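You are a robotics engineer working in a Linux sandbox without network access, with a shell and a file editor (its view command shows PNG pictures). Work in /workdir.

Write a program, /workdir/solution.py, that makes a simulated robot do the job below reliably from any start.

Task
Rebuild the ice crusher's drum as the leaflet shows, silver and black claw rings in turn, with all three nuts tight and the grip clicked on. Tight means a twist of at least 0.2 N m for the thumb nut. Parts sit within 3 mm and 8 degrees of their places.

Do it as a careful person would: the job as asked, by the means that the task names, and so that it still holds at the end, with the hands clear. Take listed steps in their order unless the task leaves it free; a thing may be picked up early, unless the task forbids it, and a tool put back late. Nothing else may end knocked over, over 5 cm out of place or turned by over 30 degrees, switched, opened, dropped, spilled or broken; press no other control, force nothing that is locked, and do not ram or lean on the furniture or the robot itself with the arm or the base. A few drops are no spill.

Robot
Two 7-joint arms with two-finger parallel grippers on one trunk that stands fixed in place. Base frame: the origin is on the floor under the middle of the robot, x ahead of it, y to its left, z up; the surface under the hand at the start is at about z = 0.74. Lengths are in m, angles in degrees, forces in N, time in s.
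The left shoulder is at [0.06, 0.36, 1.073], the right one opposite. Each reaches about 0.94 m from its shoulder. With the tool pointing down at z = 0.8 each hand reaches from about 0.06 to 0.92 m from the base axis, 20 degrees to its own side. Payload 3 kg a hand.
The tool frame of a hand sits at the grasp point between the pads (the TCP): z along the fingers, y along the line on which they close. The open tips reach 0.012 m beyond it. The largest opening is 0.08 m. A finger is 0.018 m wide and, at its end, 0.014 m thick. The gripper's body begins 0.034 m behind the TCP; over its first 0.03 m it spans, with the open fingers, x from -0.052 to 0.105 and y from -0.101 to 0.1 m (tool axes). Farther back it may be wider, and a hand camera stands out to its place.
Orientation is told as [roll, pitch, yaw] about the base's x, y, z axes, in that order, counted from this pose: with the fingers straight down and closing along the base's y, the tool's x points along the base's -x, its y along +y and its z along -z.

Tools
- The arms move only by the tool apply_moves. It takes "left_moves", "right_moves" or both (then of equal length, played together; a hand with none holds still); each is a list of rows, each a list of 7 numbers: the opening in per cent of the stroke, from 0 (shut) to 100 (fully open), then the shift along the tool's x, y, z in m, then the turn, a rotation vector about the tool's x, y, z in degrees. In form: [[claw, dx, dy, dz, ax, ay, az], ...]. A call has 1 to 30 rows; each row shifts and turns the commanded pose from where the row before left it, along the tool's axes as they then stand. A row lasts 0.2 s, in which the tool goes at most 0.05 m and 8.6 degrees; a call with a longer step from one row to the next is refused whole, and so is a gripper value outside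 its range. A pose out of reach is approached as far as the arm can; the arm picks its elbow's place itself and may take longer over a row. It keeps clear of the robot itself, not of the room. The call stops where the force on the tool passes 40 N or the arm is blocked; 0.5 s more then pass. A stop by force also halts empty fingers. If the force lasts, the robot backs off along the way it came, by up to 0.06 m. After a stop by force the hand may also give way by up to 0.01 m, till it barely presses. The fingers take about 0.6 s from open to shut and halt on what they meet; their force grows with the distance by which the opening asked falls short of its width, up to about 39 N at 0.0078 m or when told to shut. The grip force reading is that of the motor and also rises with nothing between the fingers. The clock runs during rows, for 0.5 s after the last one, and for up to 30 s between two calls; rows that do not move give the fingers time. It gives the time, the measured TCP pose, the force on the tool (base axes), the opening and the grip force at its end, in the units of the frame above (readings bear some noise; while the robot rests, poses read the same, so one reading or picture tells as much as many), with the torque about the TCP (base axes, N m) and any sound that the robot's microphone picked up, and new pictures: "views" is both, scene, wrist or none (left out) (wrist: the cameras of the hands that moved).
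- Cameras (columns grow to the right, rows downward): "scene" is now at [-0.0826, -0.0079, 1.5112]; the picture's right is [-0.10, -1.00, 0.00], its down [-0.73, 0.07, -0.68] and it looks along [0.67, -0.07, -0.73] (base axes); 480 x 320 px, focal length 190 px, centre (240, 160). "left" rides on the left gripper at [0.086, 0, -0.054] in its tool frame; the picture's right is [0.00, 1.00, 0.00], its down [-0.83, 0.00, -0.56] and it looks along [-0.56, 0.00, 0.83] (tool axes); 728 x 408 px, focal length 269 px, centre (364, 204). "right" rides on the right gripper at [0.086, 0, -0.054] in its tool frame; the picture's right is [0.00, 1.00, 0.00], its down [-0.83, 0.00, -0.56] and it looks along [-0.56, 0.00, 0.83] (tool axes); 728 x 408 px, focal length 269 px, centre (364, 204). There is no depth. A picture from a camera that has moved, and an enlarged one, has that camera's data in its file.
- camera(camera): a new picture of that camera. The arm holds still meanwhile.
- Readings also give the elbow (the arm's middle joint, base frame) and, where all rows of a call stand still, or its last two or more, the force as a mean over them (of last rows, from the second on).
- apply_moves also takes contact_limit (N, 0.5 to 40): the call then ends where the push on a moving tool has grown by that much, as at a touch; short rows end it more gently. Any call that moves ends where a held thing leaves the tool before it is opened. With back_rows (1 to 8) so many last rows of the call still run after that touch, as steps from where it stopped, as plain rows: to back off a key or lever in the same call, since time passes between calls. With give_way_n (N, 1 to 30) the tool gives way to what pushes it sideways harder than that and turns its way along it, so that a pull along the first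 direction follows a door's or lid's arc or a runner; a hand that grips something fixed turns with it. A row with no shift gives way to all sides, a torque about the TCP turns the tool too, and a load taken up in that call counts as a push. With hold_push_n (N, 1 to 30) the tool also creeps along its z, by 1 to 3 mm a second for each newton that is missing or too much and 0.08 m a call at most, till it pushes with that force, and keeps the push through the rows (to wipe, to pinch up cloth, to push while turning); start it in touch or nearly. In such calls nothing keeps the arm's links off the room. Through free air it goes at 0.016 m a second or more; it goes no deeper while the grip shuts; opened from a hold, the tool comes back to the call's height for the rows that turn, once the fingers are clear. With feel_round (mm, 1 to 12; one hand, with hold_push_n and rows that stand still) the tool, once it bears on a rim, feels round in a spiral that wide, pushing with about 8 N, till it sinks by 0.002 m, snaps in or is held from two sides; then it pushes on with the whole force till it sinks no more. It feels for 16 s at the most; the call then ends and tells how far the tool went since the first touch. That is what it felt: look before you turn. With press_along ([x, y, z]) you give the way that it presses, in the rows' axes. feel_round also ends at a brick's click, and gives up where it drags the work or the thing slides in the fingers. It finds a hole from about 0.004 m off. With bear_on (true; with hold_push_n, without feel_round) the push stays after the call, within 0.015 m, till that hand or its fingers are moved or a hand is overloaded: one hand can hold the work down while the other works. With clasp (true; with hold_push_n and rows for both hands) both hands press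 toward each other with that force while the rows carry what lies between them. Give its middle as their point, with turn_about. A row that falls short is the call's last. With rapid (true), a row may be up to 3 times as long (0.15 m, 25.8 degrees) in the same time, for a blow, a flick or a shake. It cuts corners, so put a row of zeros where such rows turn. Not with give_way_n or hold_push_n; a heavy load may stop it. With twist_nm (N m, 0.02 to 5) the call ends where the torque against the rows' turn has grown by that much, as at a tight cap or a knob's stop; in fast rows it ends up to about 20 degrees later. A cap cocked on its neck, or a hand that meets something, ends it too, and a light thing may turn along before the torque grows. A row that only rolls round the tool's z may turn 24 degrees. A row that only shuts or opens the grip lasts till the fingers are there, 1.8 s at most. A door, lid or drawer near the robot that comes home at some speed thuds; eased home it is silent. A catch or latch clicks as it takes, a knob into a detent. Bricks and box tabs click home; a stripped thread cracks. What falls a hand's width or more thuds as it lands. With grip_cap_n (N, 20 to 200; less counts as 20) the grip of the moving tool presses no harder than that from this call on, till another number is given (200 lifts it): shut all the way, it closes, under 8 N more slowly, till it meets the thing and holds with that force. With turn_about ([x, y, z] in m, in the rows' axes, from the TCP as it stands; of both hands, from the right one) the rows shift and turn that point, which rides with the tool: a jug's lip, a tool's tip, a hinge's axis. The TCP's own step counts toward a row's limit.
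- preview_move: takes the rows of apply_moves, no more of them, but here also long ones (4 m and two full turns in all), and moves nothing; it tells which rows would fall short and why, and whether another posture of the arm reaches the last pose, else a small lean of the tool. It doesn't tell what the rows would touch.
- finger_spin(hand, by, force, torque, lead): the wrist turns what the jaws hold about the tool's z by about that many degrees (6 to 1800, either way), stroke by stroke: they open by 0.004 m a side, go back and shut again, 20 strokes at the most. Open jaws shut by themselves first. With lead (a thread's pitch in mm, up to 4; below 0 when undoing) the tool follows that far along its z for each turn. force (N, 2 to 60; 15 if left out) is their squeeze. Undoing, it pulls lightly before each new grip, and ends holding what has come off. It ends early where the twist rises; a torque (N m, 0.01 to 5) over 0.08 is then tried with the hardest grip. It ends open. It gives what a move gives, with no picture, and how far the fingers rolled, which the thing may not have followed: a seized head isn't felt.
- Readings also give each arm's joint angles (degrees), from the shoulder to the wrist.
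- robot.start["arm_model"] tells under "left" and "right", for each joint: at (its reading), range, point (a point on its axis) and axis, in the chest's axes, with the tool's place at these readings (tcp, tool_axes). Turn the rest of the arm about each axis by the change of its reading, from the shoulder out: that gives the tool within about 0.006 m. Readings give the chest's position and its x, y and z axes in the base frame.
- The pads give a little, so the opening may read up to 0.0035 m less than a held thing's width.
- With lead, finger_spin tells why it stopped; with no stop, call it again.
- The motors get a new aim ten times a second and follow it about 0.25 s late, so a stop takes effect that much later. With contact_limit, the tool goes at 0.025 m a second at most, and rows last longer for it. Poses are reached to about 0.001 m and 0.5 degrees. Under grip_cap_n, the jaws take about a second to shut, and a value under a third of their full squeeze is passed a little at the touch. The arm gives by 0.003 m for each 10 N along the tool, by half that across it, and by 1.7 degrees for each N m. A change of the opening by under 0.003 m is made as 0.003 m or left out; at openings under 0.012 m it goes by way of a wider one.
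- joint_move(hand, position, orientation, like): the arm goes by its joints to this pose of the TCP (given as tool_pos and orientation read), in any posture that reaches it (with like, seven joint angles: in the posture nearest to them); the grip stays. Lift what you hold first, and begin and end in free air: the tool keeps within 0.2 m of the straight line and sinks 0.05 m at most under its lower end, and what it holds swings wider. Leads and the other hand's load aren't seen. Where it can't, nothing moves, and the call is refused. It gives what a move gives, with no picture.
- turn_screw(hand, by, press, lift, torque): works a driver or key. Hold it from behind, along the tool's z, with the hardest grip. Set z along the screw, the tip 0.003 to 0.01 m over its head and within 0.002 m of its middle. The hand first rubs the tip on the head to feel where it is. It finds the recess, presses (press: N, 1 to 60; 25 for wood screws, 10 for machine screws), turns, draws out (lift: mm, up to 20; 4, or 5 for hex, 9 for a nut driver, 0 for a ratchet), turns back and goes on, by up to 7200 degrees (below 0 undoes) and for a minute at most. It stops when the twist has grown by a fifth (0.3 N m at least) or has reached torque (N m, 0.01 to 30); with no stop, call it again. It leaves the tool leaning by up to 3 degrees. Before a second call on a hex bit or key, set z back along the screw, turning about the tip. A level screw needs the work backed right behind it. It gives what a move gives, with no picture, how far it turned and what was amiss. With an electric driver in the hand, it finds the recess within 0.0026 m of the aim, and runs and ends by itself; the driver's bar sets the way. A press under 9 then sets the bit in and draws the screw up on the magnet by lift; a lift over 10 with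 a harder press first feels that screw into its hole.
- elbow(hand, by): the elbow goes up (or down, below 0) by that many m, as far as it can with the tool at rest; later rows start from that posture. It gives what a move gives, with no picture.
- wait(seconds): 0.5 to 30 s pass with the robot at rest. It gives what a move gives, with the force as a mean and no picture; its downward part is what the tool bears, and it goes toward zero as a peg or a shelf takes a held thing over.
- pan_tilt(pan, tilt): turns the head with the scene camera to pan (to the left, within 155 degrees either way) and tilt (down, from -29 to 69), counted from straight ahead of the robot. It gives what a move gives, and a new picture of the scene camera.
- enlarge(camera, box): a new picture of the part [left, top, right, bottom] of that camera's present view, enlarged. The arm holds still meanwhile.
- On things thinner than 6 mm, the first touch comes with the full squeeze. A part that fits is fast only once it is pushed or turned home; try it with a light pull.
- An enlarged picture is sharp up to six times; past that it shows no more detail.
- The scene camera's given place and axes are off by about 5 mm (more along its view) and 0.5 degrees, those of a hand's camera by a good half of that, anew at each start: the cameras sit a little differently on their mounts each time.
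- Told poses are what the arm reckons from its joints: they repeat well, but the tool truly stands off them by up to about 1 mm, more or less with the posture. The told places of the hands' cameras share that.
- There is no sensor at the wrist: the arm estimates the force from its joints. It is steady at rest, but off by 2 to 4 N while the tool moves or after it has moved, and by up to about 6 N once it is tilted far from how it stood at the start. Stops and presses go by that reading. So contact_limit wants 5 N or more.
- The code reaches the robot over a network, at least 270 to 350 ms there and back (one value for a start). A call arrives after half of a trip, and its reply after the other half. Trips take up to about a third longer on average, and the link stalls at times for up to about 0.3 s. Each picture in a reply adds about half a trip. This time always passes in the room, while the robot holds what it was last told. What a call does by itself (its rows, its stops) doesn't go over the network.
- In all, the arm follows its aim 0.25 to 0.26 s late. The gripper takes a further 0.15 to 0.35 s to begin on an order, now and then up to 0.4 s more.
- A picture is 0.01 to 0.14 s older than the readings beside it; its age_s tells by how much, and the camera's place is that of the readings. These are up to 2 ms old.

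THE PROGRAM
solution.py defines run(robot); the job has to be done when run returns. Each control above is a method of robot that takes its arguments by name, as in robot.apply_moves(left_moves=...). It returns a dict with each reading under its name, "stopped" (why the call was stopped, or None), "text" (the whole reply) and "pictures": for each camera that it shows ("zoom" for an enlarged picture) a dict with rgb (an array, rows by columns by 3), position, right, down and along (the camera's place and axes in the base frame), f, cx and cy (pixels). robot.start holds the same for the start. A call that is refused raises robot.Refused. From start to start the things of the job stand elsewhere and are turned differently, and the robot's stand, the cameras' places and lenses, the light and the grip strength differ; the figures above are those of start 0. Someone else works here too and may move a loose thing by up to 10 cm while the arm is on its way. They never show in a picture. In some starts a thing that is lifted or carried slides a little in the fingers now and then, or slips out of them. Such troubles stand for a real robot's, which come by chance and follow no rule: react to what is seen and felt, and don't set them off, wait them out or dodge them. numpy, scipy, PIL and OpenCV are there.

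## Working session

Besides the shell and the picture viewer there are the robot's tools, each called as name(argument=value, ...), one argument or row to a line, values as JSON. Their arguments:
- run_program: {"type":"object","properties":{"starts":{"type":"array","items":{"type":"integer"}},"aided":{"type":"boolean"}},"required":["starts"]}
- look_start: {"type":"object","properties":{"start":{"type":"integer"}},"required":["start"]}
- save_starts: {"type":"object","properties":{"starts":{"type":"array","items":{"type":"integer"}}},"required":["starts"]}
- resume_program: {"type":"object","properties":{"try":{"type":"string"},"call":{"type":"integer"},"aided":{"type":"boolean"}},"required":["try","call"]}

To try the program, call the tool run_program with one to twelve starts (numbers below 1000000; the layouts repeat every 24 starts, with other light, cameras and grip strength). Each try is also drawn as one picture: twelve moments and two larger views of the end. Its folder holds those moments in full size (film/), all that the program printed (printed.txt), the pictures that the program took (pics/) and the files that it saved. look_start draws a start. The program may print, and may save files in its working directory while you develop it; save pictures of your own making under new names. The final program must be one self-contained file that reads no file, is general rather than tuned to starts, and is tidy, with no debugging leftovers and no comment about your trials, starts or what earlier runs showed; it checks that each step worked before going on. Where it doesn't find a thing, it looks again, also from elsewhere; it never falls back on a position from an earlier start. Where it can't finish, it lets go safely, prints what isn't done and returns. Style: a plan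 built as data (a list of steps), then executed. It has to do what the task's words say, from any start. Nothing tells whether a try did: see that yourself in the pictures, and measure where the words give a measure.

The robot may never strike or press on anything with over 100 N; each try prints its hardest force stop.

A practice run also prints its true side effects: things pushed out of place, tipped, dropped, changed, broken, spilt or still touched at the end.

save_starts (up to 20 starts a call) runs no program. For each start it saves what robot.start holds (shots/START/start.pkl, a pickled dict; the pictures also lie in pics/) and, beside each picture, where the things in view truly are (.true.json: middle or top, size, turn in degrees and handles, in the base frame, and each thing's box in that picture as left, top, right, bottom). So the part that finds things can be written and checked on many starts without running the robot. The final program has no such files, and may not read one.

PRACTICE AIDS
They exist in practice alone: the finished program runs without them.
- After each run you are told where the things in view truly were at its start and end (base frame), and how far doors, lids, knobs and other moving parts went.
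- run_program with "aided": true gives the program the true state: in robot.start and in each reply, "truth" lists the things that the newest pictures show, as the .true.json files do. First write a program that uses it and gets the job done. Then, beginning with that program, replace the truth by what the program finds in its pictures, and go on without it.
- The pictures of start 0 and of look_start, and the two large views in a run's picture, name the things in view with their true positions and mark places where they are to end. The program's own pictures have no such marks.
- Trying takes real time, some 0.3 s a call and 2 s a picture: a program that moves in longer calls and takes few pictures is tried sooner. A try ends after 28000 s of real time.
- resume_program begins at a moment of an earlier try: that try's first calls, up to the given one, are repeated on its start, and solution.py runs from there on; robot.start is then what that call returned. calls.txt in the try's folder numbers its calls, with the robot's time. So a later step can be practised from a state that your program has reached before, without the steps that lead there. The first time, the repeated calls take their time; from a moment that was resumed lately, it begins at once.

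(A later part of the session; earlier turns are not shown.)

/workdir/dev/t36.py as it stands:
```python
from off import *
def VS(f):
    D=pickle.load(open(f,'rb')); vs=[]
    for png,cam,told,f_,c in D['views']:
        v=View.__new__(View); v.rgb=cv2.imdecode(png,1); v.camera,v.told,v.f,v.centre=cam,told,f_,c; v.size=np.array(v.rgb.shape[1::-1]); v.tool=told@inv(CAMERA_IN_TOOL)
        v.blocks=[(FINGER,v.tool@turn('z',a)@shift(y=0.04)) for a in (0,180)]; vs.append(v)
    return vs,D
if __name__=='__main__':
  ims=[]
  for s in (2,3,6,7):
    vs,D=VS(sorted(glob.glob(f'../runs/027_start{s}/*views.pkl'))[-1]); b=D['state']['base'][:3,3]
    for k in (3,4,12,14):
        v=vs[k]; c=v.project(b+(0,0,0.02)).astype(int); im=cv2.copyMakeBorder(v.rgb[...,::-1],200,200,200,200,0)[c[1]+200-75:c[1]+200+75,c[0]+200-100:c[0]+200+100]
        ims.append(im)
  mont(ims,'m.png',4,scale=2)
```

```bash
cd /workdir && sed -n 421,842p src/g_job.py; cat src/h_run.py
```

```text
                return choice

    def hemmed_in(self):
        """The loose parts by the base that could not be taken in their turn, each with its step."""
        later, nest, found = copy(self), cKDTree(self.nest_points()[:, :2]), []
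        later.base, later.nest = self.base if self.nest is None else self.nest, None
        for part in self.loose:
            if nest.query(part.middle[:2])[0] < 0.08:
                number = max(number for number, step in enumerate(PLAN) if step.shape is part.shape)
                later.done, later.loose = PLAN[:number], [part]
                if next(later.choices(PLAN[number], [part], WAYS), None) is None:
                    found.append((PLAN[number], part))
        return found


# ---------------------------------------------------------------- taking hold

class Handler(Planner):
    """Picks parts up, passes them from hand to hand and sets them down."""

    def reach_in(self, choice):
        """Bring the fingers from the stand-off to their place at a part; tells whether they got there."""
        hand, tool = choice.hand, choice.tool
        hand.move(tool @ shift(z=-STAND_OFF), opening=choice.opening, settle=1)
        for _ in range(2):
            if not hand.move(tool, contact_limit=8, step=0.01, settle=1):
                break
        return apart(hand.pose, tool)[0] < 3 * MM

    def back_out(self, choice):
        self.misses.append(choice.tool)
        choice.hand.jaws(choice.opening)
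        choice.hand.move(choice.tool @ shift(z=-STAND_OFF), step=0.02)
        raise Trouble(f"the fingers did not get at the {choice.part.kind.name}")

    def grip(self, choice):
        """Bring the open fingers round a part and shut them."""
        part, hand, width = choice.part, choice.hand, choice.grasp.width
        if not (self.reach_in(choice) and width - 4.5 * MM < hand.jaws(0) < max(width, choice.opening - choice.play) + 4.5 * MM):
            self.back_out(choice)
        hand.load = Part(part.kind, inv(hand.pose) @ choice.tool @ inv(choice.grasp.tool), part.shape)

    def close_in(self, step, choice, ways):
        """Go to the chosen part and look at it from near by; returns the choice that suits what is seen there."""
        part, hazards = choice.part, self.hazards(choice.part)[:3]
        for looks_left in (2, 1, 0):
            planned, cost = choice.tool, crowding(choice.tool, choice.opening, hazards)
            self.go(choice.hand, planned @ shift(z=-STAND_OFF), max(choice.opening, 0.045))
            self.inspect(choice.hand, part)
            as_planned = np.less(apart(choice.tool, planned), (0.008, 7)).all()
            if as_planned and crowding(choice.tool, choice.opening, hazards) < cost + 2 or not looks_left:
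                return choice
            choice = self.choose(step, [part], ways)
            if choice is None:
                raise Trouble(f"there is no way to get at the {part.kind.name}")

    def take(self, choice):
        """Pick a part up, back along the hand's axis or, if it would catch so, straight up. One on its post is only gripped."""
        def snags(way):
            points = np.vstack([put(T @ inv(choice.tool), choice.part.points()) for T in hand.path(way, 0.005, 8)])
            return sum(shape.fills(put(inv(T), points)).sum() for shape, T in self.blocks())

        hand, lifted = choice.hand, shift(z=0.008) @ choice.tool
        self.grip(choice)
        if choice.part in self.loose:
            self.loose.remove(choice.part)
            hand.move(*min([lifted, lifted @ shift(z=-STAND_OFF)], [shift(z=STAND_OFF) @ lifted], key=snags), step=0.02)
        if not hand.holding:
            raise Trouble(f"the {choice.part.kind.name} has left the fingers")

    def shove(self, choice):
        """Push a part out of its corner, and look where it has got to."""
        if not self.reach_in(choice):
            self.back_out(choice)
        hand = choice.hand
        hand.move(shift(*choice.push) @ choice.tool, contact_limit=12, step=0.005)
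        hand.move(shift(*choice.push * -0.08) @ hand.aim)
        hand.move(hand.aim @ shift(z=-STAND_OFF), step=0.02)
        self.loose.remove(choice.part)
        self.misses = []
        self.survey()

    def hand_over(self, step, giver):
        """Pass the part to the other hand, which takes it the right way up. Returns that hand."""
        taker, load = self.other(giver), giver.load
        self.travel(giver, raised(giver.aim))
        self.in_hand(giver)
        load.pose = self.offered(step, load.pose)
        _, grasp = self.partner(step, taker, load.pose, giver.width)
        if grasp is None:
            raise Trouble("the other hand cannot get at the part")
        across = Rotation.align_vectors([(0, giver.sign, 0)], [grasp.tool[:3, 2] - load.pose[2, :3]])[0].as_matrix()
        places = [shift(*MEETING_PLACE) @ turn("y", a) @ pose(across) @ shift(*-grasp.tool[:3, 3]) for a in range(0, 360, 20)]
        place = min(places, key=lambda T: giver.posture(T @ inv(load.pose))[0] + taker.posture(T @ grasp.tool)[0])
        offer, ready = place @ inv(load.pose), place @ grasp.tool @ shift(z=-STAND_OFF)
        for hand, goal in ((taker, ready), (giver, offer)):
            hand.offering = True
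            self.swing(hand, goal)
        unhindered(giver.move(offer, settle=1))
        unhindered(taker.move(shift(y=0.08 * taker.sign) @ ready, opening=max(grasp.width + 0.010, 0.045)))
        self.in_hand(giver)
        told = giver.carried
        taker.move(told @ grasp.tool @ shift(z=-STAND_OFF), settle=1)
        taker.load = Part(load.kind, inv(taker.pose) @ told, load.shape)
        self.in_hand(taker, giver.fingers())
        if apart(taker.carried, told)[0] < 4 * MM:
            told = shift(*gap(taker.carried, told)[:3] / 2) @ told
        self.grip(Choice(Part(load.kind, told, load.shape), taker, grasp, 0, 0.010, "home"))
        giver.jaws(giver.width + 0.008)
        giver.move(giver.aim @ shift(z=-0.08), step=0.02)
        self.park(giver)
        return taker

    def free_spot(self, hand):
        """A place with room for the hand's load, well away from the nest: on the mat or, for the base, in front of it."""
        nest, ground, radius = self.nest_points(), self.mat, hand.load.shape.radius
        if hand.load.kind is STAND:
            ground, radius = ground[ground[:, 0] < ground[:, 0].min() + 0.2] - (0.2, 0, MAT), 0.08
        things = np.vstack([part.points()[::3] for part in self.loose] + [self.clutter, nest])
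        spots, on_ground = ground[::7], cKDTree(ground[:, :2])
        off_edge = np.max([on_ground.query(spots[:, :2] + side)[0] for side in ngon(radius + 0.01, 8)], axis=0)
        room = np.minimum(cKDTree(things[:, :2]).query(spots[:, :2])[0], radius + 0.05)
        from_nest = np.minimum(np.linalg.norm(spots - nest.mean(0), axis=1), radius + 0.17)
        from_arm = np.linalg.norm(spots[:, :2] - (0.55, 0.1 * hand.sign), axis=1)
        return spots[(room + 0.3 * from_nest - 2 * off_edge - 0.1 * from_arm).argmax()]

    def set_down(self, hand):
        """Put what the hand holds on a free place, as level as the hand allows. Returns that part."""
        kind, shape = hand.load.kind, hand.load.shape
        self.travel(hand, hand.rest if hand.offering else raised(hand.aim))
        with suppress(Trouble):
            self.in_hand(hand)
        spot, options = self.free_spot(hand), []
        for spin, lean in product(range(0, 360, 30), range(-45, 46, 15)):
            part = Part(kind, upright(spot, spin) @ turn("y", lean) @ hand.load.pose, shape)
            part.pose = shift(*spot - (*part.middle[:2], part.foot[2])) @ part.pose
            tilt, tool = apart(levelled(part.pose, spot, kind is GRIP), part.pose)[1], part.pose @ inv(hand.load.pose)
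            swing = abs(hand.unwound(tool) - hand.unwound(hand.aim))
            options.append((tilt / 12 + abs(lean) / 45 + swing / 300 + hand.effort(tool), tool))
        hazards = self.hazards(part)
        tools = cheapest(options, lambda tool: crowding(tool, hand.width + 0.012, hazards[kind is STAND:3] + hazards[4:]))
        tool = next((T for _, T in tools if hand.reaches(raised(T), T)), None)
        if tool is None:
            raise Trouble(f"there is no place for the {kind.name}")
        self.go(hand, shift(z=0.04) @ tool)
        for _ in range(2):
            if hand.holding and hand.pose[2, 3] > tool[2, 3] + 3 * MM:
                hand.move(shift(z=-3 * MM) @ tool, contact_limit=7, step=0.004, settle=1)
        part.pose = hand.carried
        part.pose = levelled(part.pose, part.foot, kind is GRIP)
        part.settle()
        if kind is STAND:
            self.base = part.pose
        else:
            self.loose.append(part)
        self.release(hand)
        return part

    @staticmethod
    def release(hand):
        hand.jaws(hand.width + 0.012)
        hand.move(hand.aim @ shift(z=-STAND_OFF), step=0.02)

    def hold_base(self):
        """Take the bare base by the square of its shaft, and measure that hold. Returns the hand."""
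        base, hand = Part(STAND, self.base), self.hands[int(self.nest_points()[:, 1].mean() < 0)]
        choices = [Choice(base, hand, Grasp(upright((0, 0, 0.12), a), 8.3 * MM, 0, 0, ()), 0, 0.016, "aside") for a in ALONG_X]
        choice = min(choices, key=lambda choice: hand.effort(choice.tool))
        self.go(hand, choice.tool @ shift(z=-STAND_OFF), 0.045)
        self.inspect(hand, base)
        self.grip(choice)
        self.in_hand(hand)
        if self.nest is None:
            self.nest = levelled(hand.carried, hand.carried[:3, 3])
        hand.move(shift(z=0.02) @ hand.aim, step=0.005)
        return hand

    def nestle(self, hover):
        """Put the base back into its nest. One corner dips in first and is drawn against the two cleats beside it."""
        hand, dipped = self.hold_base(), about((BASE.high[0], *BASE.low[1:]), turn("x", 4) @ turn("y", 2.5))
        self.go(hand, shift(z=0.012) @ self.nest @ inv(hand.load.pose))
        self.in_hand(hand)
        way = [((-2, 4, 9), dipped), ((-2, 4, hover), dipped), ((-2, -3, hover), dipped), ((1, -3, hover), dipped),
               ((1, -3, hover), LEVEL_POSE), ((0.5, -1, -1), LEVEL_POSE)]
        hand.move(*(self.nest @ shift(*np.array(at) * MM) @ tilt @ inv(hand.load.pose) for at, tilt in way),
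                  step=0.002, contact_limit=20, settle=1)
        self.in_hand(hand)
        if not np.less(apart(hand.carried, self.nest), (2.2 * MM, 1.5)).all():
            raise Trouble("the base has not gone back into its nest")
        self.base, self.nest = self.nest, None
        self.release(hand)

    def make_room(self):
        """While the posts are bare, bring out the parts that the drum would hem in, if need be with the base set aside."""
        self.survey()
        for step, part in self.hemmed_in():
            choice = self.choose(step, [part], ASIDE)
            if choice is None and self.nest is None:
                self.set_down(self.hold_base())
                choice = self.choose(step, [part], ASIDE)
            if choice and self.tries < TRIES / 2:
                choice = self.close_in(step, choice, ASIDE)
                self.take(choice)
                self.set_down(choice.hand)
        if self.nest is not None:
            self.nestle(1 + (self.tries + 1) % 3)

    def approach(self, step, parts, ways):
        """Bring a hand to the best of these loose parts; returns that choice. If none can be taken, one is shoved instead."""
        choice = self.choose(step, parts, ways)
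        shove = self.choose(step, parts, None) if choice is None or len(self.misses) >= 2 else None
        if shove:
            return self.shove(self.close_in(step, shove, None))
        if choice is None:
            raise Trouble(f"there is no way to take the {step.kind.name}")
        return self.close_in(step, choice, ways)

    def clear_base(self, keep=None):
        """Set aside what lies on the base, down to a part of the shape to keep."""
        for _ in range(4):
            stray = next(iter(self.strays()), None)
            if stray is None or stray.shape is keep:
                return
            choice = self.approach(next(step for step in PLAN if step.shape is stray.shape), [stray], ASIDE)
            if choice:
                self.take(choice)
                self.set_down(choice.hand)

    def pick(self, step):
        """Get a loose part into a hold that is fit to bring it home, one on or by the base first. Returns the hand."""
        part = None
        for _ in range(6):
            self.clear_base(step.shape)
            parts = [loose for loose in self.loose if loose.shape is step.shape]
            if not parts:
                raise Trouble(f"no {step.kind.name} for it is to be seen")
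            close = [loose for loose in parts if np.linalg.norm((loose.middle - self.base[:3, 3])[:2]) < 0.11]
            first = [stray for stray in self.strays() if stray in parts] or [part] * (part in parts) or close * (self.tries < TRIES / 2)
            choice = self.approach(step, first or parts, WAYS)
            if choice:
                self.take(choice)
                if choice.onward != "aside":
                    return choice.hand if choice.onward == "home" else self.hand_over(step, choice.hand)
                part = self.set_down(choice.hand)
        raise Trouble(f"the {step.kind.name} does not come into a fit hold")

    def pick_caught(self, step, part):
        """Take hold again of a part that has caught on its post. Returns the hand."""
        self.clear_base()
        choice = self.choose(step, [part], HOME)
        if choice is None:
            raise Trouble(f"there is no way to take the {step.kind.name}")
        choice = self.close_in(step, choice, HOME)
        self.take(choice)
        return choice.hand

    def let_go(self):
        """Get both hands empty and out of the way."""
        for hand in sorted(self.hands, key=lambda h: h.holding):
            if not hand.holding and not hand.parked:
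                hand.move(hand.aim @ shift(z=-0.05), step=0.02)
            for _ in range(3):
                try:
                    if hand.holding:
                        self.set_down(hand)
                    self.park(hand)
                    break
                except Trouble:
                    hand.move(raised(hand.aim))
                    hand.lift_elbow()


# ---------------------------------------------------------------- putting in place

class Job(Handler):
    """Carries out the steps of the plan."""

    def lower(self, hand, lowest, slack):
        """Lower the hand to this pose, coaxing its load where it catches; tells whether it got there within the slack."""
        def wiggle():
            hand.push(8, *(about(hand.carried[:3, 3], turn("z", a)) @ hand.aim for a in (4, -4, 0)), twist_nm=0.4)

        for coax in (None, lambda: hand.push(10), wiggle, lambda: hand.push(10, feel_round=2)):
            if coax:
                coax()
                lowest = shift(z=min(0.0, lowest[2, 3] - hand.pose[2, 3])) @ hand.pose
            hand.move(lowest, step=0.005, contact_limit=8, settle=1)
            if not hand.holding:
                raise Trouble(f"the {hand.load.kind.name} has left the fingers")
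            if hand.pose[2, 3] < lowest[2, 3] + slack:
                return True
        return False

    def put_on(self, step, hand):
        """Thread the held part on its post and lower it as far as the hand can go. Returns its seat.

        What goes on both rods is canted, so that the hole next to the fingers enters first and draws the other into line.
        """
        height, bottom, both_rods = step.seat[2, 3], step.seat[2, 3] + step.shape.low[2], step.kind in (COMB, PLATE)
        for _ in range(4):
            tool = self.seated(step, hand, hand.load.pose, hand.pose)
            self.go(hand, shift(z=HOVER - bottom) @ tool)
            self.in_hand(hand, self.blocks())
            seat = self.find_seat(step, hand, [(step.shape, hand.carried)])
            spin = heading((inv(seat) @ tool @ hand.load.pose)[:3, 0])
            tool = seat @ turn("z", spin - wrap(spin, step.kind.period)) @ inv(hand.load.pose)
            rise = self.release_height(tool, hand.width + 0.006) + 0.5 * MM
            base, entry = seat @ inv(step.seat), shift(z=step.tip - bottom) @ tool
            side = np.sign(put(inv(base), tool[:3, 3])[1]) * both_rods
            entry = base @ about((0.047, 0.03 * side, RODS), turn("x", -2.7 * side)) @ inv(base) @ entry
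            hand.move(shift(z=0.005) @ entry, step=0.02, contact_limit=12, settle=1)
            if both_rods:
                if not self.lower(hand, shift(z=-0.007) @ entry, 3 * MM):
                    continue
                tool = shift(*gap(hand.aim, entry)[:2]) @ tool
                hand.move(shift(z=hand.aim[2, 3] - tool[2, 3] - 1 * MM) @ tool, contact_limit=12)
            if self.lower(hand, shift(z=rise) @ tool, max(1 * MM, step.threaded + 1 * MM - height - rise)):
                if both_rods:
                    self.in_hand(hand, self.blocks())
                if not both_rods or angle(hand.carried[:3, 2], UP) < 5 and hand.carried[2, 3] < base[2, 3] + RODS - 0.006:
                    return seat
        raise Trouble("it does not go on its post")

    def withdraw(self, step, hand):
        """Let go of the part on its post and lift the hand clear."""
        if hand.holding:
            hand.jaws(hand.width + 0.006)
        clear = self.base[2, 3] + max(HOVER, step.seat[2, 3] + 0.06) + 0.02
        hand.move(shift(z=max(0.0, clear - hand.aim[2, 3])) @ hand.aim, settle=1)

    def slide(self, step, hand, seat, part):
        """The part slides home by itself."""
        self.withdraw(step, hand)

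    def press(self, step, hand, seat, part):
        """Push the part home with the finger ends, harder each time. The grip has to click; the bush makes no sound."""
        self.withdraw(step, hand)
        top = put(seat, step.shape.high * UP) + 0.012 * UP
        tool = upright(top, spin_and_lean(hand.aim)[0])
        self.travel(hand, shift(z=max(0.06, hand.aim[2, 3] - top[2])) @ tool,
                    0.016 if step.tip > step.seat[2, 3] + step.shape.high[2] else 0.0)
        hand.move(shift(z=part[2, 3] - seat[2, 3] + 0.004) @ tool, step=0.02, contact_limit=10, settle=1)
        clicked = lambda: step.kind is GRIP and any(either.clicked for either in self.hands)
        for newtons, speed in PUSHES:
            hand.move(shift(z=-0.035) @ tool, step=speed, contact_limit=newtons)
            if clicked() or step.kind is BUSH and newtons == 40 and hand.pose[2, 3] < top[2] + 3 * MM:
                break
        self.withdraw(step, hand)
        if step.kind is GRIP and not clicked():
            raise Trouble("it has not clicked")

    def screw(self, step, hand, seat, part):
        """Run the nut down till the twist rises, and tighten it. Tells whether it was felt to come tight."""
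        def spin(degrees, torque):
            sunk = seat[2, 3] + 0.0145 - hand.pose[2, 3]
            if sunk > 1 * MM and not hand.holding:
                hand.move(shift(z=sunk) @ hand.pose)
            return hand.spin(degrees, PITCH, torque)

        if not hand.holding:
            nut = Part(NUT, upright(part[:3, 3], spin_and_lean(hand.aim)[0]) @ inv(DOWN))
            choice = Choice(nut, hand, Grasp(upright((0, 0, 0.0145)), 26.7 * MM, 0, 0, ()), 0, 0.012, "home")
            self.travel(hand, shift(z=STAND_OFF) @ choice.tool, choice.opening)
            self.grip(choice)
            if part[2, 3] > seat[2, 3] + step.slack:
                hand.spin(-720, PITCH, TIGHT)
                hand.jaws(0)
                hand.push(8)
        tight = False
        for _ in range(3):
            if tight or not any(spin(1800, SNUG) for _ in range(4)):
                break
            tight = spin(200, TIGHT) or spin(90, SNUG)
        self.withdraw(step, hand)
        return tight

    def sight(self, step):
        """Look for the step's part on its post, from several sides. Returns a hand above it, the seat and the part's pose."""
        place = put(self.base @ step.seat, (0, 0, 0))
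        hand = self.hands[int(place[1] < 0)]
        for spin in (0, 60, -60):
            self.go(hand, upright((*place[:2], self.base[2, 3] + 0.2), spin), 0.05)
            seat = self.find_seat(step, hand)
            part = self.on_post(step, hand, seat, 0.5)
            if part is not None:
                break
        return hand, seat, part

    def attempt(self, step):
        """One try at a step. A later try first looks at the post, if the part got so far, and else at the whole table."""
        hand, seat, part = self.sight(step) if self.at_post else (None, None, None)
        above = part is not None and step.finish == "slide" and part[2, 3] > seat[2, 3] + step.slack
        caught = Part(step.kind, part, step.shape) if above else None
        if self.tries > bool(caught) and (part is None or caught):
            self.survey(caught)
        if part is None or caught:
            self.at_post = bool(caught)
            hand = self.pick_caught(step, caught) if caught else self.pick(step)
            self.at_post = True
            seat, part = self.put_on(step, hand), hand.carried
        felt_home = getattr(self, step.finish)(step, hand, seat, part)
        part = self.on_post(step, hand, seat, 0.5 if felt_home else 0.38)
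        if not felt_home if part is None else part[2, 3] > seat[2, 3] + step.slack:
            raise Trouble("it is not on its seat")

    def persist(self, name, work):
        """Do a piece of work, in several tries if need be."""
        self.misses, self.at_post = [], False
        for hand in self.hands:
            hand.clicked = False
        for self.tries in range(TRIES):
            try:
                return work()
            except (Trouble, ValueError, IndexError, cv2.error) as trouble:
                print(f"{name}: {trouble}")
                self.lost += [hand.pose[:3, 3] for hand in self.hands if not hand.parked]
                self.let_go()
        raise Trouble(f"{name} failed {TRIES} times")

    def do(self, step):
        self.persist(step.name, lambda: self.attempt(step))
        self.done.append(step)


def run(robot):
    job = Job(robot)
    try:
        job.calibrate()
        job.persist("making room", job.make_room)
        for step in PLAN:
            job.do(step)
        print("The drum is rebuilt.")
    except Trouble as trouble:
        print(f"Stopped: {trouble}. Not done: {', '.join(step.name for step in PLAN[len(job.done):])}.")
    job.let_go()
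```

```bash
cd /workdir && cat dev/mk.sh dev/full.py dev/trace.py dev/off.py dev/t38.py dev/p.sh; ls dev runs
```

```text
#!/bin/bash
# dev build: sources + tracing + experiment; optional 2nd arg = state pickle to embed as STATE
cd /workdir; cat src/a_geom.py src/b_vision.py src/c_parts.py src/d_hand.py src/e_find.py src/f_grasp.py src/g_job.py dev/dbg.py dev/trace.py > solution.py
if [ -n "$2" ]; then python3 -c "
import base64,zlib,sys
print('import base64,zlib\nSTATE=pickle.loads(zlib.decompress(base64.b64decode(%r)))'%base64.b64encode(zlib.compress(open('$2','rb').read())))" >> solution.py; fi
cat dev/$1 >> solution.py; python3 -c "import solution"


def run(robot):
    job = Job(robot)
    try:
        job.calibrate()
        job.persist("making room", job.make_room)
        for step in PLAN:
            job.do(step)
        print("The drum is rebuilt.")
    except Trouble as trouble:
        print(f"Stopped: {trouble}. Not done: {', '.join(step.name for step in PLAN[len(job.done):])}.")
    job.let_go()

# ---- tracing (dev only)
_log=[]; _Fit=Fit; _fits=[]
class Fit(_Fit):
    def __init__(s,*a,**k):
        super().__init__(*a,**k); _fits.append(s); del _fits[:-120]
def _now(job): return max(h.reply['time_s'] for h in job.hands)
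def _wrap(cls,name,after):
    f=getattr(cls,name)
    def g(self,*a,**k):
        del _fits[:]
        try: r=f(self,*a,**k)
        except Trouble as t:
            if name in ('inspect','in_hand'): after(self,None,*a,**k)
            raise
        after(self,r,*a,**k); return r
    setattr(cls,name,g)
def _best(T=None):
    c=[f for f in _fits if T is not None and np.allclose(f.pose,T)]
    return c[-1] if c else max(_fits,key=lambda f:f.score)
def _snapfit(n,f): snap(n,f.views[0],[(f.shape,f.pose)])
def _ins(j,r,hand,part,*a):
    f=_best(part.pose); _snapfit('inspect',f); print('  inspect %.2f'%f.score,show(f.pose),'shade %.2f'%part.shade(f.views[0]) if part.kind is RING else '')
_held=[None]
def _inh(j,r,hand,*a):
    f=_best(); _snapfit('inhand',f); print('  inhand %.2f'%f.score,show(inv(f.views[0].tool)@f.pose@inv(_held[0])),'w %.1f'%(hand.width*1000))
_ih=Bench.in_hand
def _ih2(j,hand,*a): _held[0]=hand.load.pose; return _ih(j,hand,*a)
Bench.in_hand=_ih2
def _fb(j,r,step,hand,*a):
    for sh in (BASE,CRANK.shape):
        c=[f for f in _fits if f.shape is sh]
        if c: f=max(c,key=lambda f:f.score); _snapfit('base',f); print('  base %.2f'%f.score,show(f.pose))
def _ck(j,r,step,hand,seat,*a):
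    f=_best(r); _snapfit('check',f); print('  check %.2f'%f.score,show(inv(seat)@f.pose))
def _po(j,r,step,hand,*a): print('  on post at %.1f'%((step.seat[2,3]+(inv(r)@hand.carried)[2,3])*1000))
def _sd(j,r,hand): print('%.0fs set down'%_now(j),r.kind.name,show(r.pose),'tool',show(hand.pose@DOWN))
def _hb(j,r): print('%.0fs holds base'%_now(j),show(r.carried),r.force)
def _rn(j,r,*a): print('%.0fs renested'%_now(j),show(j.base))
def _pa(j,r,step,*a):
    pass
def tell(j,c):
    part,hand,g=c[:3]; T=c.tool; sp,ln=spin_and_lean(T)
    return ' '.join(map(str,(hand.side,c.onward,'at',np.round(T[:3,3]*1000),'spin %.0f'%sp,np.round(ln[:2]),'in part',np.round(g.tool[:3,3]*1000),'lean',g.lean,'skew',c.skew,'w %.0f open %.0f'%(g.width*1000,c.opening*1000),'crowd %.1f'%crowding(T,c.opening,j.hazards(part)),'' if c.push is None else np.round(c.push*1000))))
def _ch(j,r,step,*a,**k): print('%.0fs %s:'%(_now(j),step.name),tell(j,r) if r else 'NO CHOICE')
def _sv(j,r,*a,**k):
    print('survey %.0fs'%_now(j),show(j.base),len(j.loose),'of',len(PLAN)-len(j.done),'dark',np.round(sorted(p.darkest for p in j.loose if p.kind is RING),1),*['\n    NEW %s%s %s tilt %.0f m%.2f%s'%(p.kind.name,'S' if p.shape is SILVER else '',np.round(put(inv(j.base),p.middle)*1000),angle(p.pose[:3,2],UP),p.merit,' STRAY' if p in j.strays() else '') for p in j.loose if _before and not any(q.shape is p.shape and np.linalg.norm(q.middle-p.middle)<0.005 for q in _before)])
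    im=np.full((640,1200,3),255,np.uint8); px=lambda p:(int((0.6-p[1])*1000),int((1.0-p[0])*1000))
    for p in j.mat: cv2.circle(im,px(p),1,(255,230,210),-1)
    for p in j.clutter[np.argsort(j.clutter[:,2])]: cv2.circle(im,px(p),3,cv2.applyColorMap(np.uint8([[min(255,(p[2]-0.74)*1500)]]),cv2.COLORMAP_TURBO)[0,0].tolist(),-1)
    for q in j.loose+j.built():
        for p in q.points(): cv2.circle(im,px(p),1,(150,150,150) if q.shape is SILVER else (0,0,0),-1)
    _n[0]+=1; cv2.imwrite('d%03d_map.jpg'%_n[0],im)
def _cal(h,r): f=_best(); _snapfit('pads',f); print('mount',h.side,show(h.mount),'%.2f'%f.score)
for n,a in (('inspect',_ins),('in_hand',_inh),('find_seat',_fb),('on_post',_ck),('put_on',_po),('set_down',_sd),('hold_base',_hb),('nestle',_rn),('choose',_ch),('survey',_sv)): _wrap(next(c for c in Job.__mro__ if n in vars(c)),n,a)
_wrap(Hand,'calibrate',_cal)
_calls=[0]; _read=Hand.read
def _rd(h,reply):
    _read(h,reply)
    if reply.get('stopped') and 'fingers rolled' not in reply['text'] or 'thud' in reply['text'] or 'heard' in reply['text'] or 'crack' in reply['text']:
        print('   !',h.side[0],'%.0fs'%reply['time_s'],h.pose[:3,3]*1000,'F',h.force,'w %.1f'%(h.width*1000),re.sub(r'stopped in row.*changed by as much.*got','TOUCH',' '.join(extra(reply)))[:260])
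    ey=h.sign*reply[h.side+'_elbow'][1]
    if ey>0.47 or 'leant' in reply['text']: print('   ! elbow',h.side[0],'%.0fs'%reply['time_s'],'%.3f'%ey,h.joints,'leant' in reply['text'])
    return reply
Hand.read=_rd
_fp=find_parts
def find_parts(views,*a,**k):
    _n[0]+=1; pickle.dump([(v.rgb,v.camera,v.told,v.f,v.centre) for v in views],open('d%03d_views.pkl'%_n[0],'wb')); return _fp(views,*a,**k)
_ARM={'left':(np.array([0,0,1.073]),dict(at=[5.48,-8.67,4.8,125.17,0.8,63.47,9.85],range=[[-164,164],[-99,99],[-164,164],[6,174],[-164,164],[-33,179],[-209,119]],point=[[0.06,0.36,0.0],[0.06,0.36,0.0],[0.0126,0.3646,0.3124],[0.0928,0.3499,0.3248],[0.4674,0.2836,0.2271],[0.4674,0.2836,0.2271],[0.5541,0.2685,0.1201]],axis=[[0,0,-1.0],[0.0955,0.9954,0],[0.1501,-0.0144,-0.9886],[0.1775,0.984,0.0126],[-0.8815,0.1533,0.4466],[0.1714,0.9852,0.0001],[-0.0001,-0.0001,1.0]],tcp=[0.5541,0.2685,0.0201],tool_axes=[[-1.0,0.0004,-0.0001],[0.0004,1.0,0.0001],[0.0001,0.0001,-1.0]])),
'right':(np.array([0,0,1.073]),dict(at=[13.58,3.97,5.02,115.19,-0.39,60.83,18.78],range=[[-164,164],[-99,99],[-164,164],[6,174],[-164,164],[-33,179],[-209,119]],point=[[0.06,-0.36,0.0],[0.06,-0.36,0.0],[0.0813,-0.3549,0.3152],[0.1593,-0.3286,0.3096],[0.515,-0.2082,0.1946],[0.515,-0.2082,0.1946],[0.5984,-0.1799,0.0876]],axis=[[0,0,1.0],[-0.2348,0.972,0],[0.0673,0.0163,0.9976],[-0.3187,0.9478,0.0061],[0.8269,0.2812,-0.487],[-0.3219,0.9468,0.0001],[0.0003,0.0002,-1.0]],tcp=[0.5984,-0.1799,-0.0124],tool_axes=[[-1.0,0.0001,-0.0003],[0.0001,1.0,0.0002],[0.0003,0.0002,-1.0]]))}
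def save_state(j,tag): pickle.dump(_state(j),open('state_%s.pkl'%tag,'wb'))
def _state(j):
    return dict(at_post=j.at_post,tries=j.tries,lost=getattr(j,'lost',[]),nest=j.nest,base=j.base,done=len(j.done),mat=j.mat.astype(np.float32),clutter=j.clutter.astype(np.float32),loose=[(p.kind.name,p.pose,p.shape is SILVER) for p in j.loose],
      hands=[{k:v for k,v in vars(h).items() if k not in('robot','reply','load')} for h in j.hands],t=_now(j))
def load_state(robot,S):
    j=Job.__new__(Job); j.hands=[]; j.tries=0; j.misses=[]; j.lost=S.get('lost',[]); j.at_post=False; j.nest=S.get("nest"); KN={s.kind.name:s.kind for s in PLAN}
    for d in S['hands']:
        h=Hand.__new__(Hand); h.clicked=False; h.load=None; h.offering=False; h.heights=[]; vars(h).update(d); h.robot=robot; h.chest,h.model=_ARM[h.side] if 'model' not in d else (h.chest,h.model); h.rest=upright((0.40, 0.42 * h.sign, 1.03)); h.reply={'time_s':S['t'],h.side+'_elbow':[0,0.36*h.sign,1.4]}; j.hands.append(h)
    j.base,j.done,j.mat,j.clutter,j.loose=S['base'],PLAN[:S['done']],S['mat'].astype(float),S['clutter'].astype(float),[]
    for n,T,sv in S['loose']:
        p=Part(KN[n],T); p.shape=SILVER if sv else p.shape; p.settle(); j.loose.append(p)
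    return j
_mv=Hand.move
def _move(h,*goals,**k):
    r=_mv(h,*goals,**k)
    if r=='it fell short': print('   ! short',h.side[0],'%.0fs'%h.reply['time_s'],show(h.pose@DOWN),'goal',show(goals[-1]@DOWN),h.joints,' '.join(extra(h.reply))[:400])
    return r
Hand.move=_move
_push=Hand.push
def _pu(h,n,*a,**k):
    z=h.pose[:3,3]*1000; _push(h,n,*a,**k); print('   push',n,k,z,'->',h.pose[:3,3]*1000,h.force,' '.join(extra(h.reply))[:200])
Hand.push=_pu
_spin=Hand.spin
def _sp(h,*a):
    r=_spin(h,*a); print('   spin %.0fs'%h.reply['time_s'],h.pose[:3,3]*1000,h.reply[h.side+'_torque'],' '.join(extra(h.reply))[:200]); return r
Hand.spin=_sp
_do=Job.do
def _d(j,step): _do(j,step); save_state(j,'%02d'%len(j.done))
Job.do=_d
_att=Job.attempt
def _a(j,*a,**k):
    if j.tries: save_state(j,'%02d_t%d'%(len(j.done),j.tries))
    try: _att(j,*a,**k)
    except Trouble: raise
    except Exception:
        import traceback; print(traceback.format_exc(limit=-4)); raise
Job.attempt=_a
import warnings; warnings.simplefilter('ignore')
_truth=[]; _call=Hand.call
def _cl(h,control,**a):
    r=_call(h,control,**a)
    if control=='camera' and r.get('truth'): _truth.append(r['truth'])
    return r
Hand.call=_cl
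_fp2=_fp
def find_parts(views,wanted,*a):
    _n[0]+=1
    pickle.dump(dict(views=[(cv2.imencode('.png',v.rgb)[1],v.camera,v.told,v.f,v.centre) for v in views],truth=_truth[-len(views):],wanted={k.name:n for k,n in wanted.items()},
        state=_state(_job[0])),open('d%03d_views.pkl'%_n[0],'wb'))
    return _fp2(views,wanted,*a)
_job=[None]; _srv=Bench.survey
_before=[]
def _srv2(j,*a,**k): _job[0]=j; _before[:]=j.loose; return _srv(j,*a,**k)
Bench.survey=_srv2

_scr=scrutinised
def scrutinised(part,views,others):
    _n[0]+=1
    pickle.dump(dict(views=[(cv2.imencode('.png',v.rgb)[1],v.camera,v.told,v.f,v.centre) for v in views],kind=part.kind.name,pose=part.pose,truth=_truth[-1:]),open('d%03d_close.pkl'%_n[0],'wb'))
    r=_scr(part,views,others); f=_fits[-1]; _snapfit('scrut',f)
    print('  scrutiny',part.kind.name,np.round(part.middle*1000),'tilt %.0f merit %.2f ->'%(angle(part.pose[:3,2],UP),part.merit),np.round(put(f.pose,part.shape.middle)*1000),'tilt %.0f score %.2f'%(angle(f.pose[:3,2],UP),np.mean([x.score for x in _fits[-len(views):]])),'ok' if r else 'NO')
    return r
import sys,glob
sys.path.insert(0,'/workdir/dev')
src=''.join(open(f'/workdir/{f}.py').read() for f in 'src/a_geom src/b_vision src/c_parts src/d_hand src/e_find src/f_grasp src/g_job dev/dbg dev/trace'.split())
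open('/tmp/off_src.py','w').write(src); exec(compile(src,'/tmp/off_src.py','exec'))
from mont import mont
def JOB(run,tag,start='*'): return load_state(None,pickle.load(open(glob.glob(f'/workdir/runs/{run:03d}_start{start}/state_{tag}.pkl')[0],'rb')))
# t38.py file kind x y : candidates near a place
from t37 import *
vs,found=run(sys.argv[1]); c=np.array(list(map(float,sys.argv[3:5])))/1000
for k,T,lk,r,ft in log:
    if k.name.startswith(sys.argv[2]) and np.linalg.norm(put(T,k.shape.middle)[:2]-c)<0.04: print('lk %.2f'%lk,show(T),'->',None if ft is None else ('%.2f'%ft.score,show(ft.pose)),r is not None)
print([(k.name,np.round(m*1000)) for k,m in truth(VS(sys.argv[1])[1]) if np.linalg.norm(m[:2]-c)<0.05],[p.kind.name for p in found])
#!/bin/bash
# p.sh RUN START : compact print of a run's log
sed -e 's/stopped in row [0-9]* ([a-z]* hand): the force on the tool changed by as much as was asked; the commanded pose now lies on the row.s line, as far along as the tool got/TOUCH/' -e 's/  */ /g' /workdir/runs/$(printf %03d $1)_start$2/printed.txt | cut -c1-${3:-220}
dev:
base.py
base0.pkl
base1.pkl
base2.pkl
black_p.pkl
bush_p.pkl
comb_p.pkl
crank_p.pkl
dbg.py
e1.py
e10.py
e11.py
e12.py
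e2.py
e3.py
e4.py
e5.py
e6.py
e7.py
e8.py
e9.py
found0.pkl
found1.pkl
found10.pkl
found11.pkl
found2.pkl
found3.pkl
found4.pkl
found5.pkl
found6.pkl
found7.pkl
found8.pkl
found9.pkl
full.py
grip_p.pkl
lay
leaf.png
lib.py
lib2.py
m.png
m1.png
m2.png
mk.sh
mont.py
mounts.pkl
nut_p.pkl
off.py
p.sh
plate_p.pkl
rect.py
rs.sh
silver_p.pkl
sv.py
sv2.py
t1.py
t10.py
t11.py
t12.py
t13.py
t14.py
t15.py
t16.py
t2.py
t20.py
t21.py
t22.py
t23.py
t24.py
t25.py
t26.py
t27.py
t28.py
t29.py
t3.py
t30.py
t31.py
t32.py
t33.py
t34.py
t35.py
t36.py
t37.py
t38.py
t39.py
t4.py
t40.py
t41.py
t42.py
t43.py
t44.py
t5.py
t6.py
t7.py
t8.py
t9.py
tr.py
trace.py

runs:
002_start1
003_start0
004_start0
005_start0
006_start0
007_start0
008_start0
009_start0
009_start1
009_start10
009_start11
009_start2
009_start3
009_start4
009_start5
009_start6
009_start7
009_start8
009_start9
010_start4
011_start4
012_start4
013_start4
014_start4
015_start4
016_start4
017_start4
018_start4
019_start4
020_start0
020_start1
020_start2
020_start3
020_start5
020_start6
020_start7
020_start8
021_start5
022_start5
023_start0
023_start2
023_start5
023_start7
024_start10
024_start11
024_start9
025_start1
025_start3
025_start5
025_start6
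025_start8
026_start1
026_start2
026_start3
026_start5
026_start8
026_start9
027_start1
027_start10
027_start2
027_start3
027_start6
027_start7
028_start2
028_start4
028_start5
028_start6
028_start7
028_start8
```

```bash
cd /workdir/dev && cat t37.py t39.py t40.py
```

```text
# finder on saved surveys: t37.py files...
from t36 import *
import off
G=vars(off)
KN={k.name:k for k in (STAND,PLATE,CRANK,COMB,RING,NUT,GRIP,BUSH)}
TN={'silver claw ring':RING,'black claw ring':RING,'comb piece':COMB,'top plate':PLATE,'brass bush':BUSH,'crank arm':CRANK,'thumb nut':NUT}
def truth(D):
    T={}
    for t in D['truth']:
        for o in t:
            if o['name'] in TN and 'centre' in o: T[(o['name'],*np.round(o['centre'],2))]=(TN[o['name']],np.array(o['centre']))
    return list(T.values())
log=[]; _c=G['confirmed']; _b=G['best_lie']; last=[None]
def bl(*a): last[0]=_b(*a); return last[0]
def cf(kind,T,lk,*a):
    last[0]=None; r=_c(kind,T,lk,*a)
    if r: r.score=last[0].score; r.lk=lk
    log.append((kind,T,lk,r,last[0])); return r
G['confirmed']=cf; G['best_lie']=bl
def scr(p,v,o):
    print('    doubt',p.kind.name,np.round(p.middle*1000),'score %.2f merit %.2f'%(p.score,p.merit))
    r=G['_scr'](p,v,o)
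    if r: r.score=r.merit+0.42; r.lk=0
    return r
G['scrutinised']=scr
def run(f,memory=True):
    vs,D=VS(f); S=D['state']; wanted={KN[n]:c for n,c in D['wanted'].items()}; known=[];earlier=[];places=[]
    if S['base'] is not None:
        j=load_state(None,S); earlier=j.loose if memory else []
        if j.done:
            known=j.built()
            for v in vs: v.blocks+=j.blocks()
        else: earlier=earlier+[Part(STAND,j.base)]
        places=j.likely_places()
    t=time.time(); del log[:]; found=G['_fp2'](vs,wanted,known,earlier,places,lambda p,v:v); t=time.time()-t
    tr=[x for x in truth(D) if not any(np.linalg.norm(k.middle-x[1])<0.008 and k.kind is x[0] for k in known)]
    ok=lambda p:any(k is p.kind and np.linalg.norm(m-p.middle)<0.007 for k,m in tr)
    miss={(k.name,*np.round(m*1000)) for k,m in tr if not any(p.kind is k and np.linalg.norm(m-p.middle)<0.007 for p in found)}
    print(f[8:],'%.0fs'%t,len(found),'of',sum(wanted.values()),'MISSED' if miss else '',*[(m[0],*map(int,m[1:])) for m in miss])
    for p in found:
        if p.merit<0.03 or (p.lk!=-0.45 and earlier and p.merit<0.15) or (not ok(p) and p.kind not in(NUT,GRIP,STAND)): print('   ','ok ' if ok(p) else '?? ',p.kind.name,np.round(p.middle*1000),'tilt %.0f score %.2f merit %.2f'%(angle(p.pose[:3,2],UP),p.score,p.merit),'mem' if p.lk==-0.45 else '')
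    bad=[r for k,T,lk,r,ft in log if r and r.kind not in (NUT,GRIP,STAND) and not any(k is r.kind and np.linalg.norm(m-r.middle)<0.02 for k,m in truth(D))]
    if bad: b=max(bad,key=lambda r:r.merit); print('    best false',b.kind.name,np.round(b.middle*1000),'score %.2f merit %.2f'%(b.score,b.merit))
    return vs,found
if __name__=='__main__':
    for f in sys.argv[1:]: run(f)
# t39.py file x y z : crops of the nearest views round a point
from t36 import *
vs,D=VS(sys.argv[1]); c=np.array(list(map(float,sys.argv[2:5])))/1000
ims=[]
for v in sorted([v for v in vs if v.within(v.project(c),5)],key=lambda v:np.linalg.norm(v.eye-c))[:8]:
    p=v.project(c).astype(int); im=cv2.copyMakeBorder(v.rgb[...,::-1],200,200,200,200,0)[p[1]+200-55:p[1]+200+55,p[0]+200-65:p[0]+200+65]
    ims.append(cv2.resize(im,None,fx=3,fy=3,interpolation=cv2.INTER_CUBIC))
mont(ims,'m.png',4,scale=1)
for t in D['truth']:
    for o in t:
        if 'centre' in o and np.linalg.norm(np.array(o['centre'])-c)<0.02: print({k:v for k,v in o.items() if k not in('box',)}); break
    else: continue
    break
# t40.py file kind x y z : brute-force best pose
from t37 import *
vs,D=VS(sys.argv[1]); kind=next(k for n,k in KN.items() if n.startswith(sys.argv[2])); c=np.array(list(map(float,sys.argv[3:6])))/1000
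j=load_state(None,D['state'])
sh=clear_views(vs,c); views=[sh[0],*sh[1:5][-2:]]; shape=kind.shape
R=Rotation.random(1500,random_state=1).as_matrix(); out=[]
def merit(T):
    m=0
    for v in views:
        e=Edges(shape,T,v,0,(),90); f=sample(v.grain(2.0),e.pixels[:,None]); nx,ny=e.normals.T[...,None]
        m+=(f[...,0]*(nx*nx-ny*ny)+f[...,1]*2*nx*ny).mean()
    return m
Ts=[pose(r,c)@shift(*-shape.middle) for r in R]; Ts.sort(key=lambda T:-merit(T))
for T in Ts[:100]:
    f=Fit(shape,aligned(shape,T,views,(6,6,8),step=1.2),views,spread(5,12),(4,3,2,1.2),most=200); out.append(f)
out.sort(key=lambda f:-f.score)
for f in out[:6]: print('%.2f'%f.score,show(f.pose),np.round(put(f.pose,shape.middle)*1000),'tilt %.0f'%angle(f.pose[:3,2],UP))
ims=[]
for v in views:
    p=v.project(c).astype(int); im=cv2.resize(v.rgb[...,::-1],None,fx=5,fy=5,interpolation=cv2.INTER_CUBIC)
    e=Edges(shape,out[0].pose,v,0)
    for q in e.pixels: cv2.circle(im,tuple(((q+0.5)*5).astype(int).tolist()),1,(0,0,255),-1)
    ims.append(cv2.copyMakeBorder(im,400,400,400,400,0)[p[1]*5+400-220:p[1]*5+400+220,p[0]*5+400-250:p[0]*5+400+250])
mont(ims,'m.png',3,scale=1)
```

```bash
cd /workdir/dev && python3 t39.py ../runs/028_start5/d030_views.pkl 700 45 804 && cp m.png m1.png && python3 t39.py ../runs/028_start6/d210_views.pkl 727 -58 865
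```

```text
{'name': 'comb piece', 'centre': [0.7, 0.045, 0.804], 'size': [0.04, 0.075, 0.014], 'yaw': 3.0, 'tilt': 90, 'foot_top_z': [0.784, 0.825]}
{'name': 'thumb nut', 'centre': [0.727, -0.058, 0.865], 'size': [0.027, 0.027, 0.012], 'yaw': 138.0, 'tilt': 179, 'foot_top_z': [0.859, 0.872]}
```

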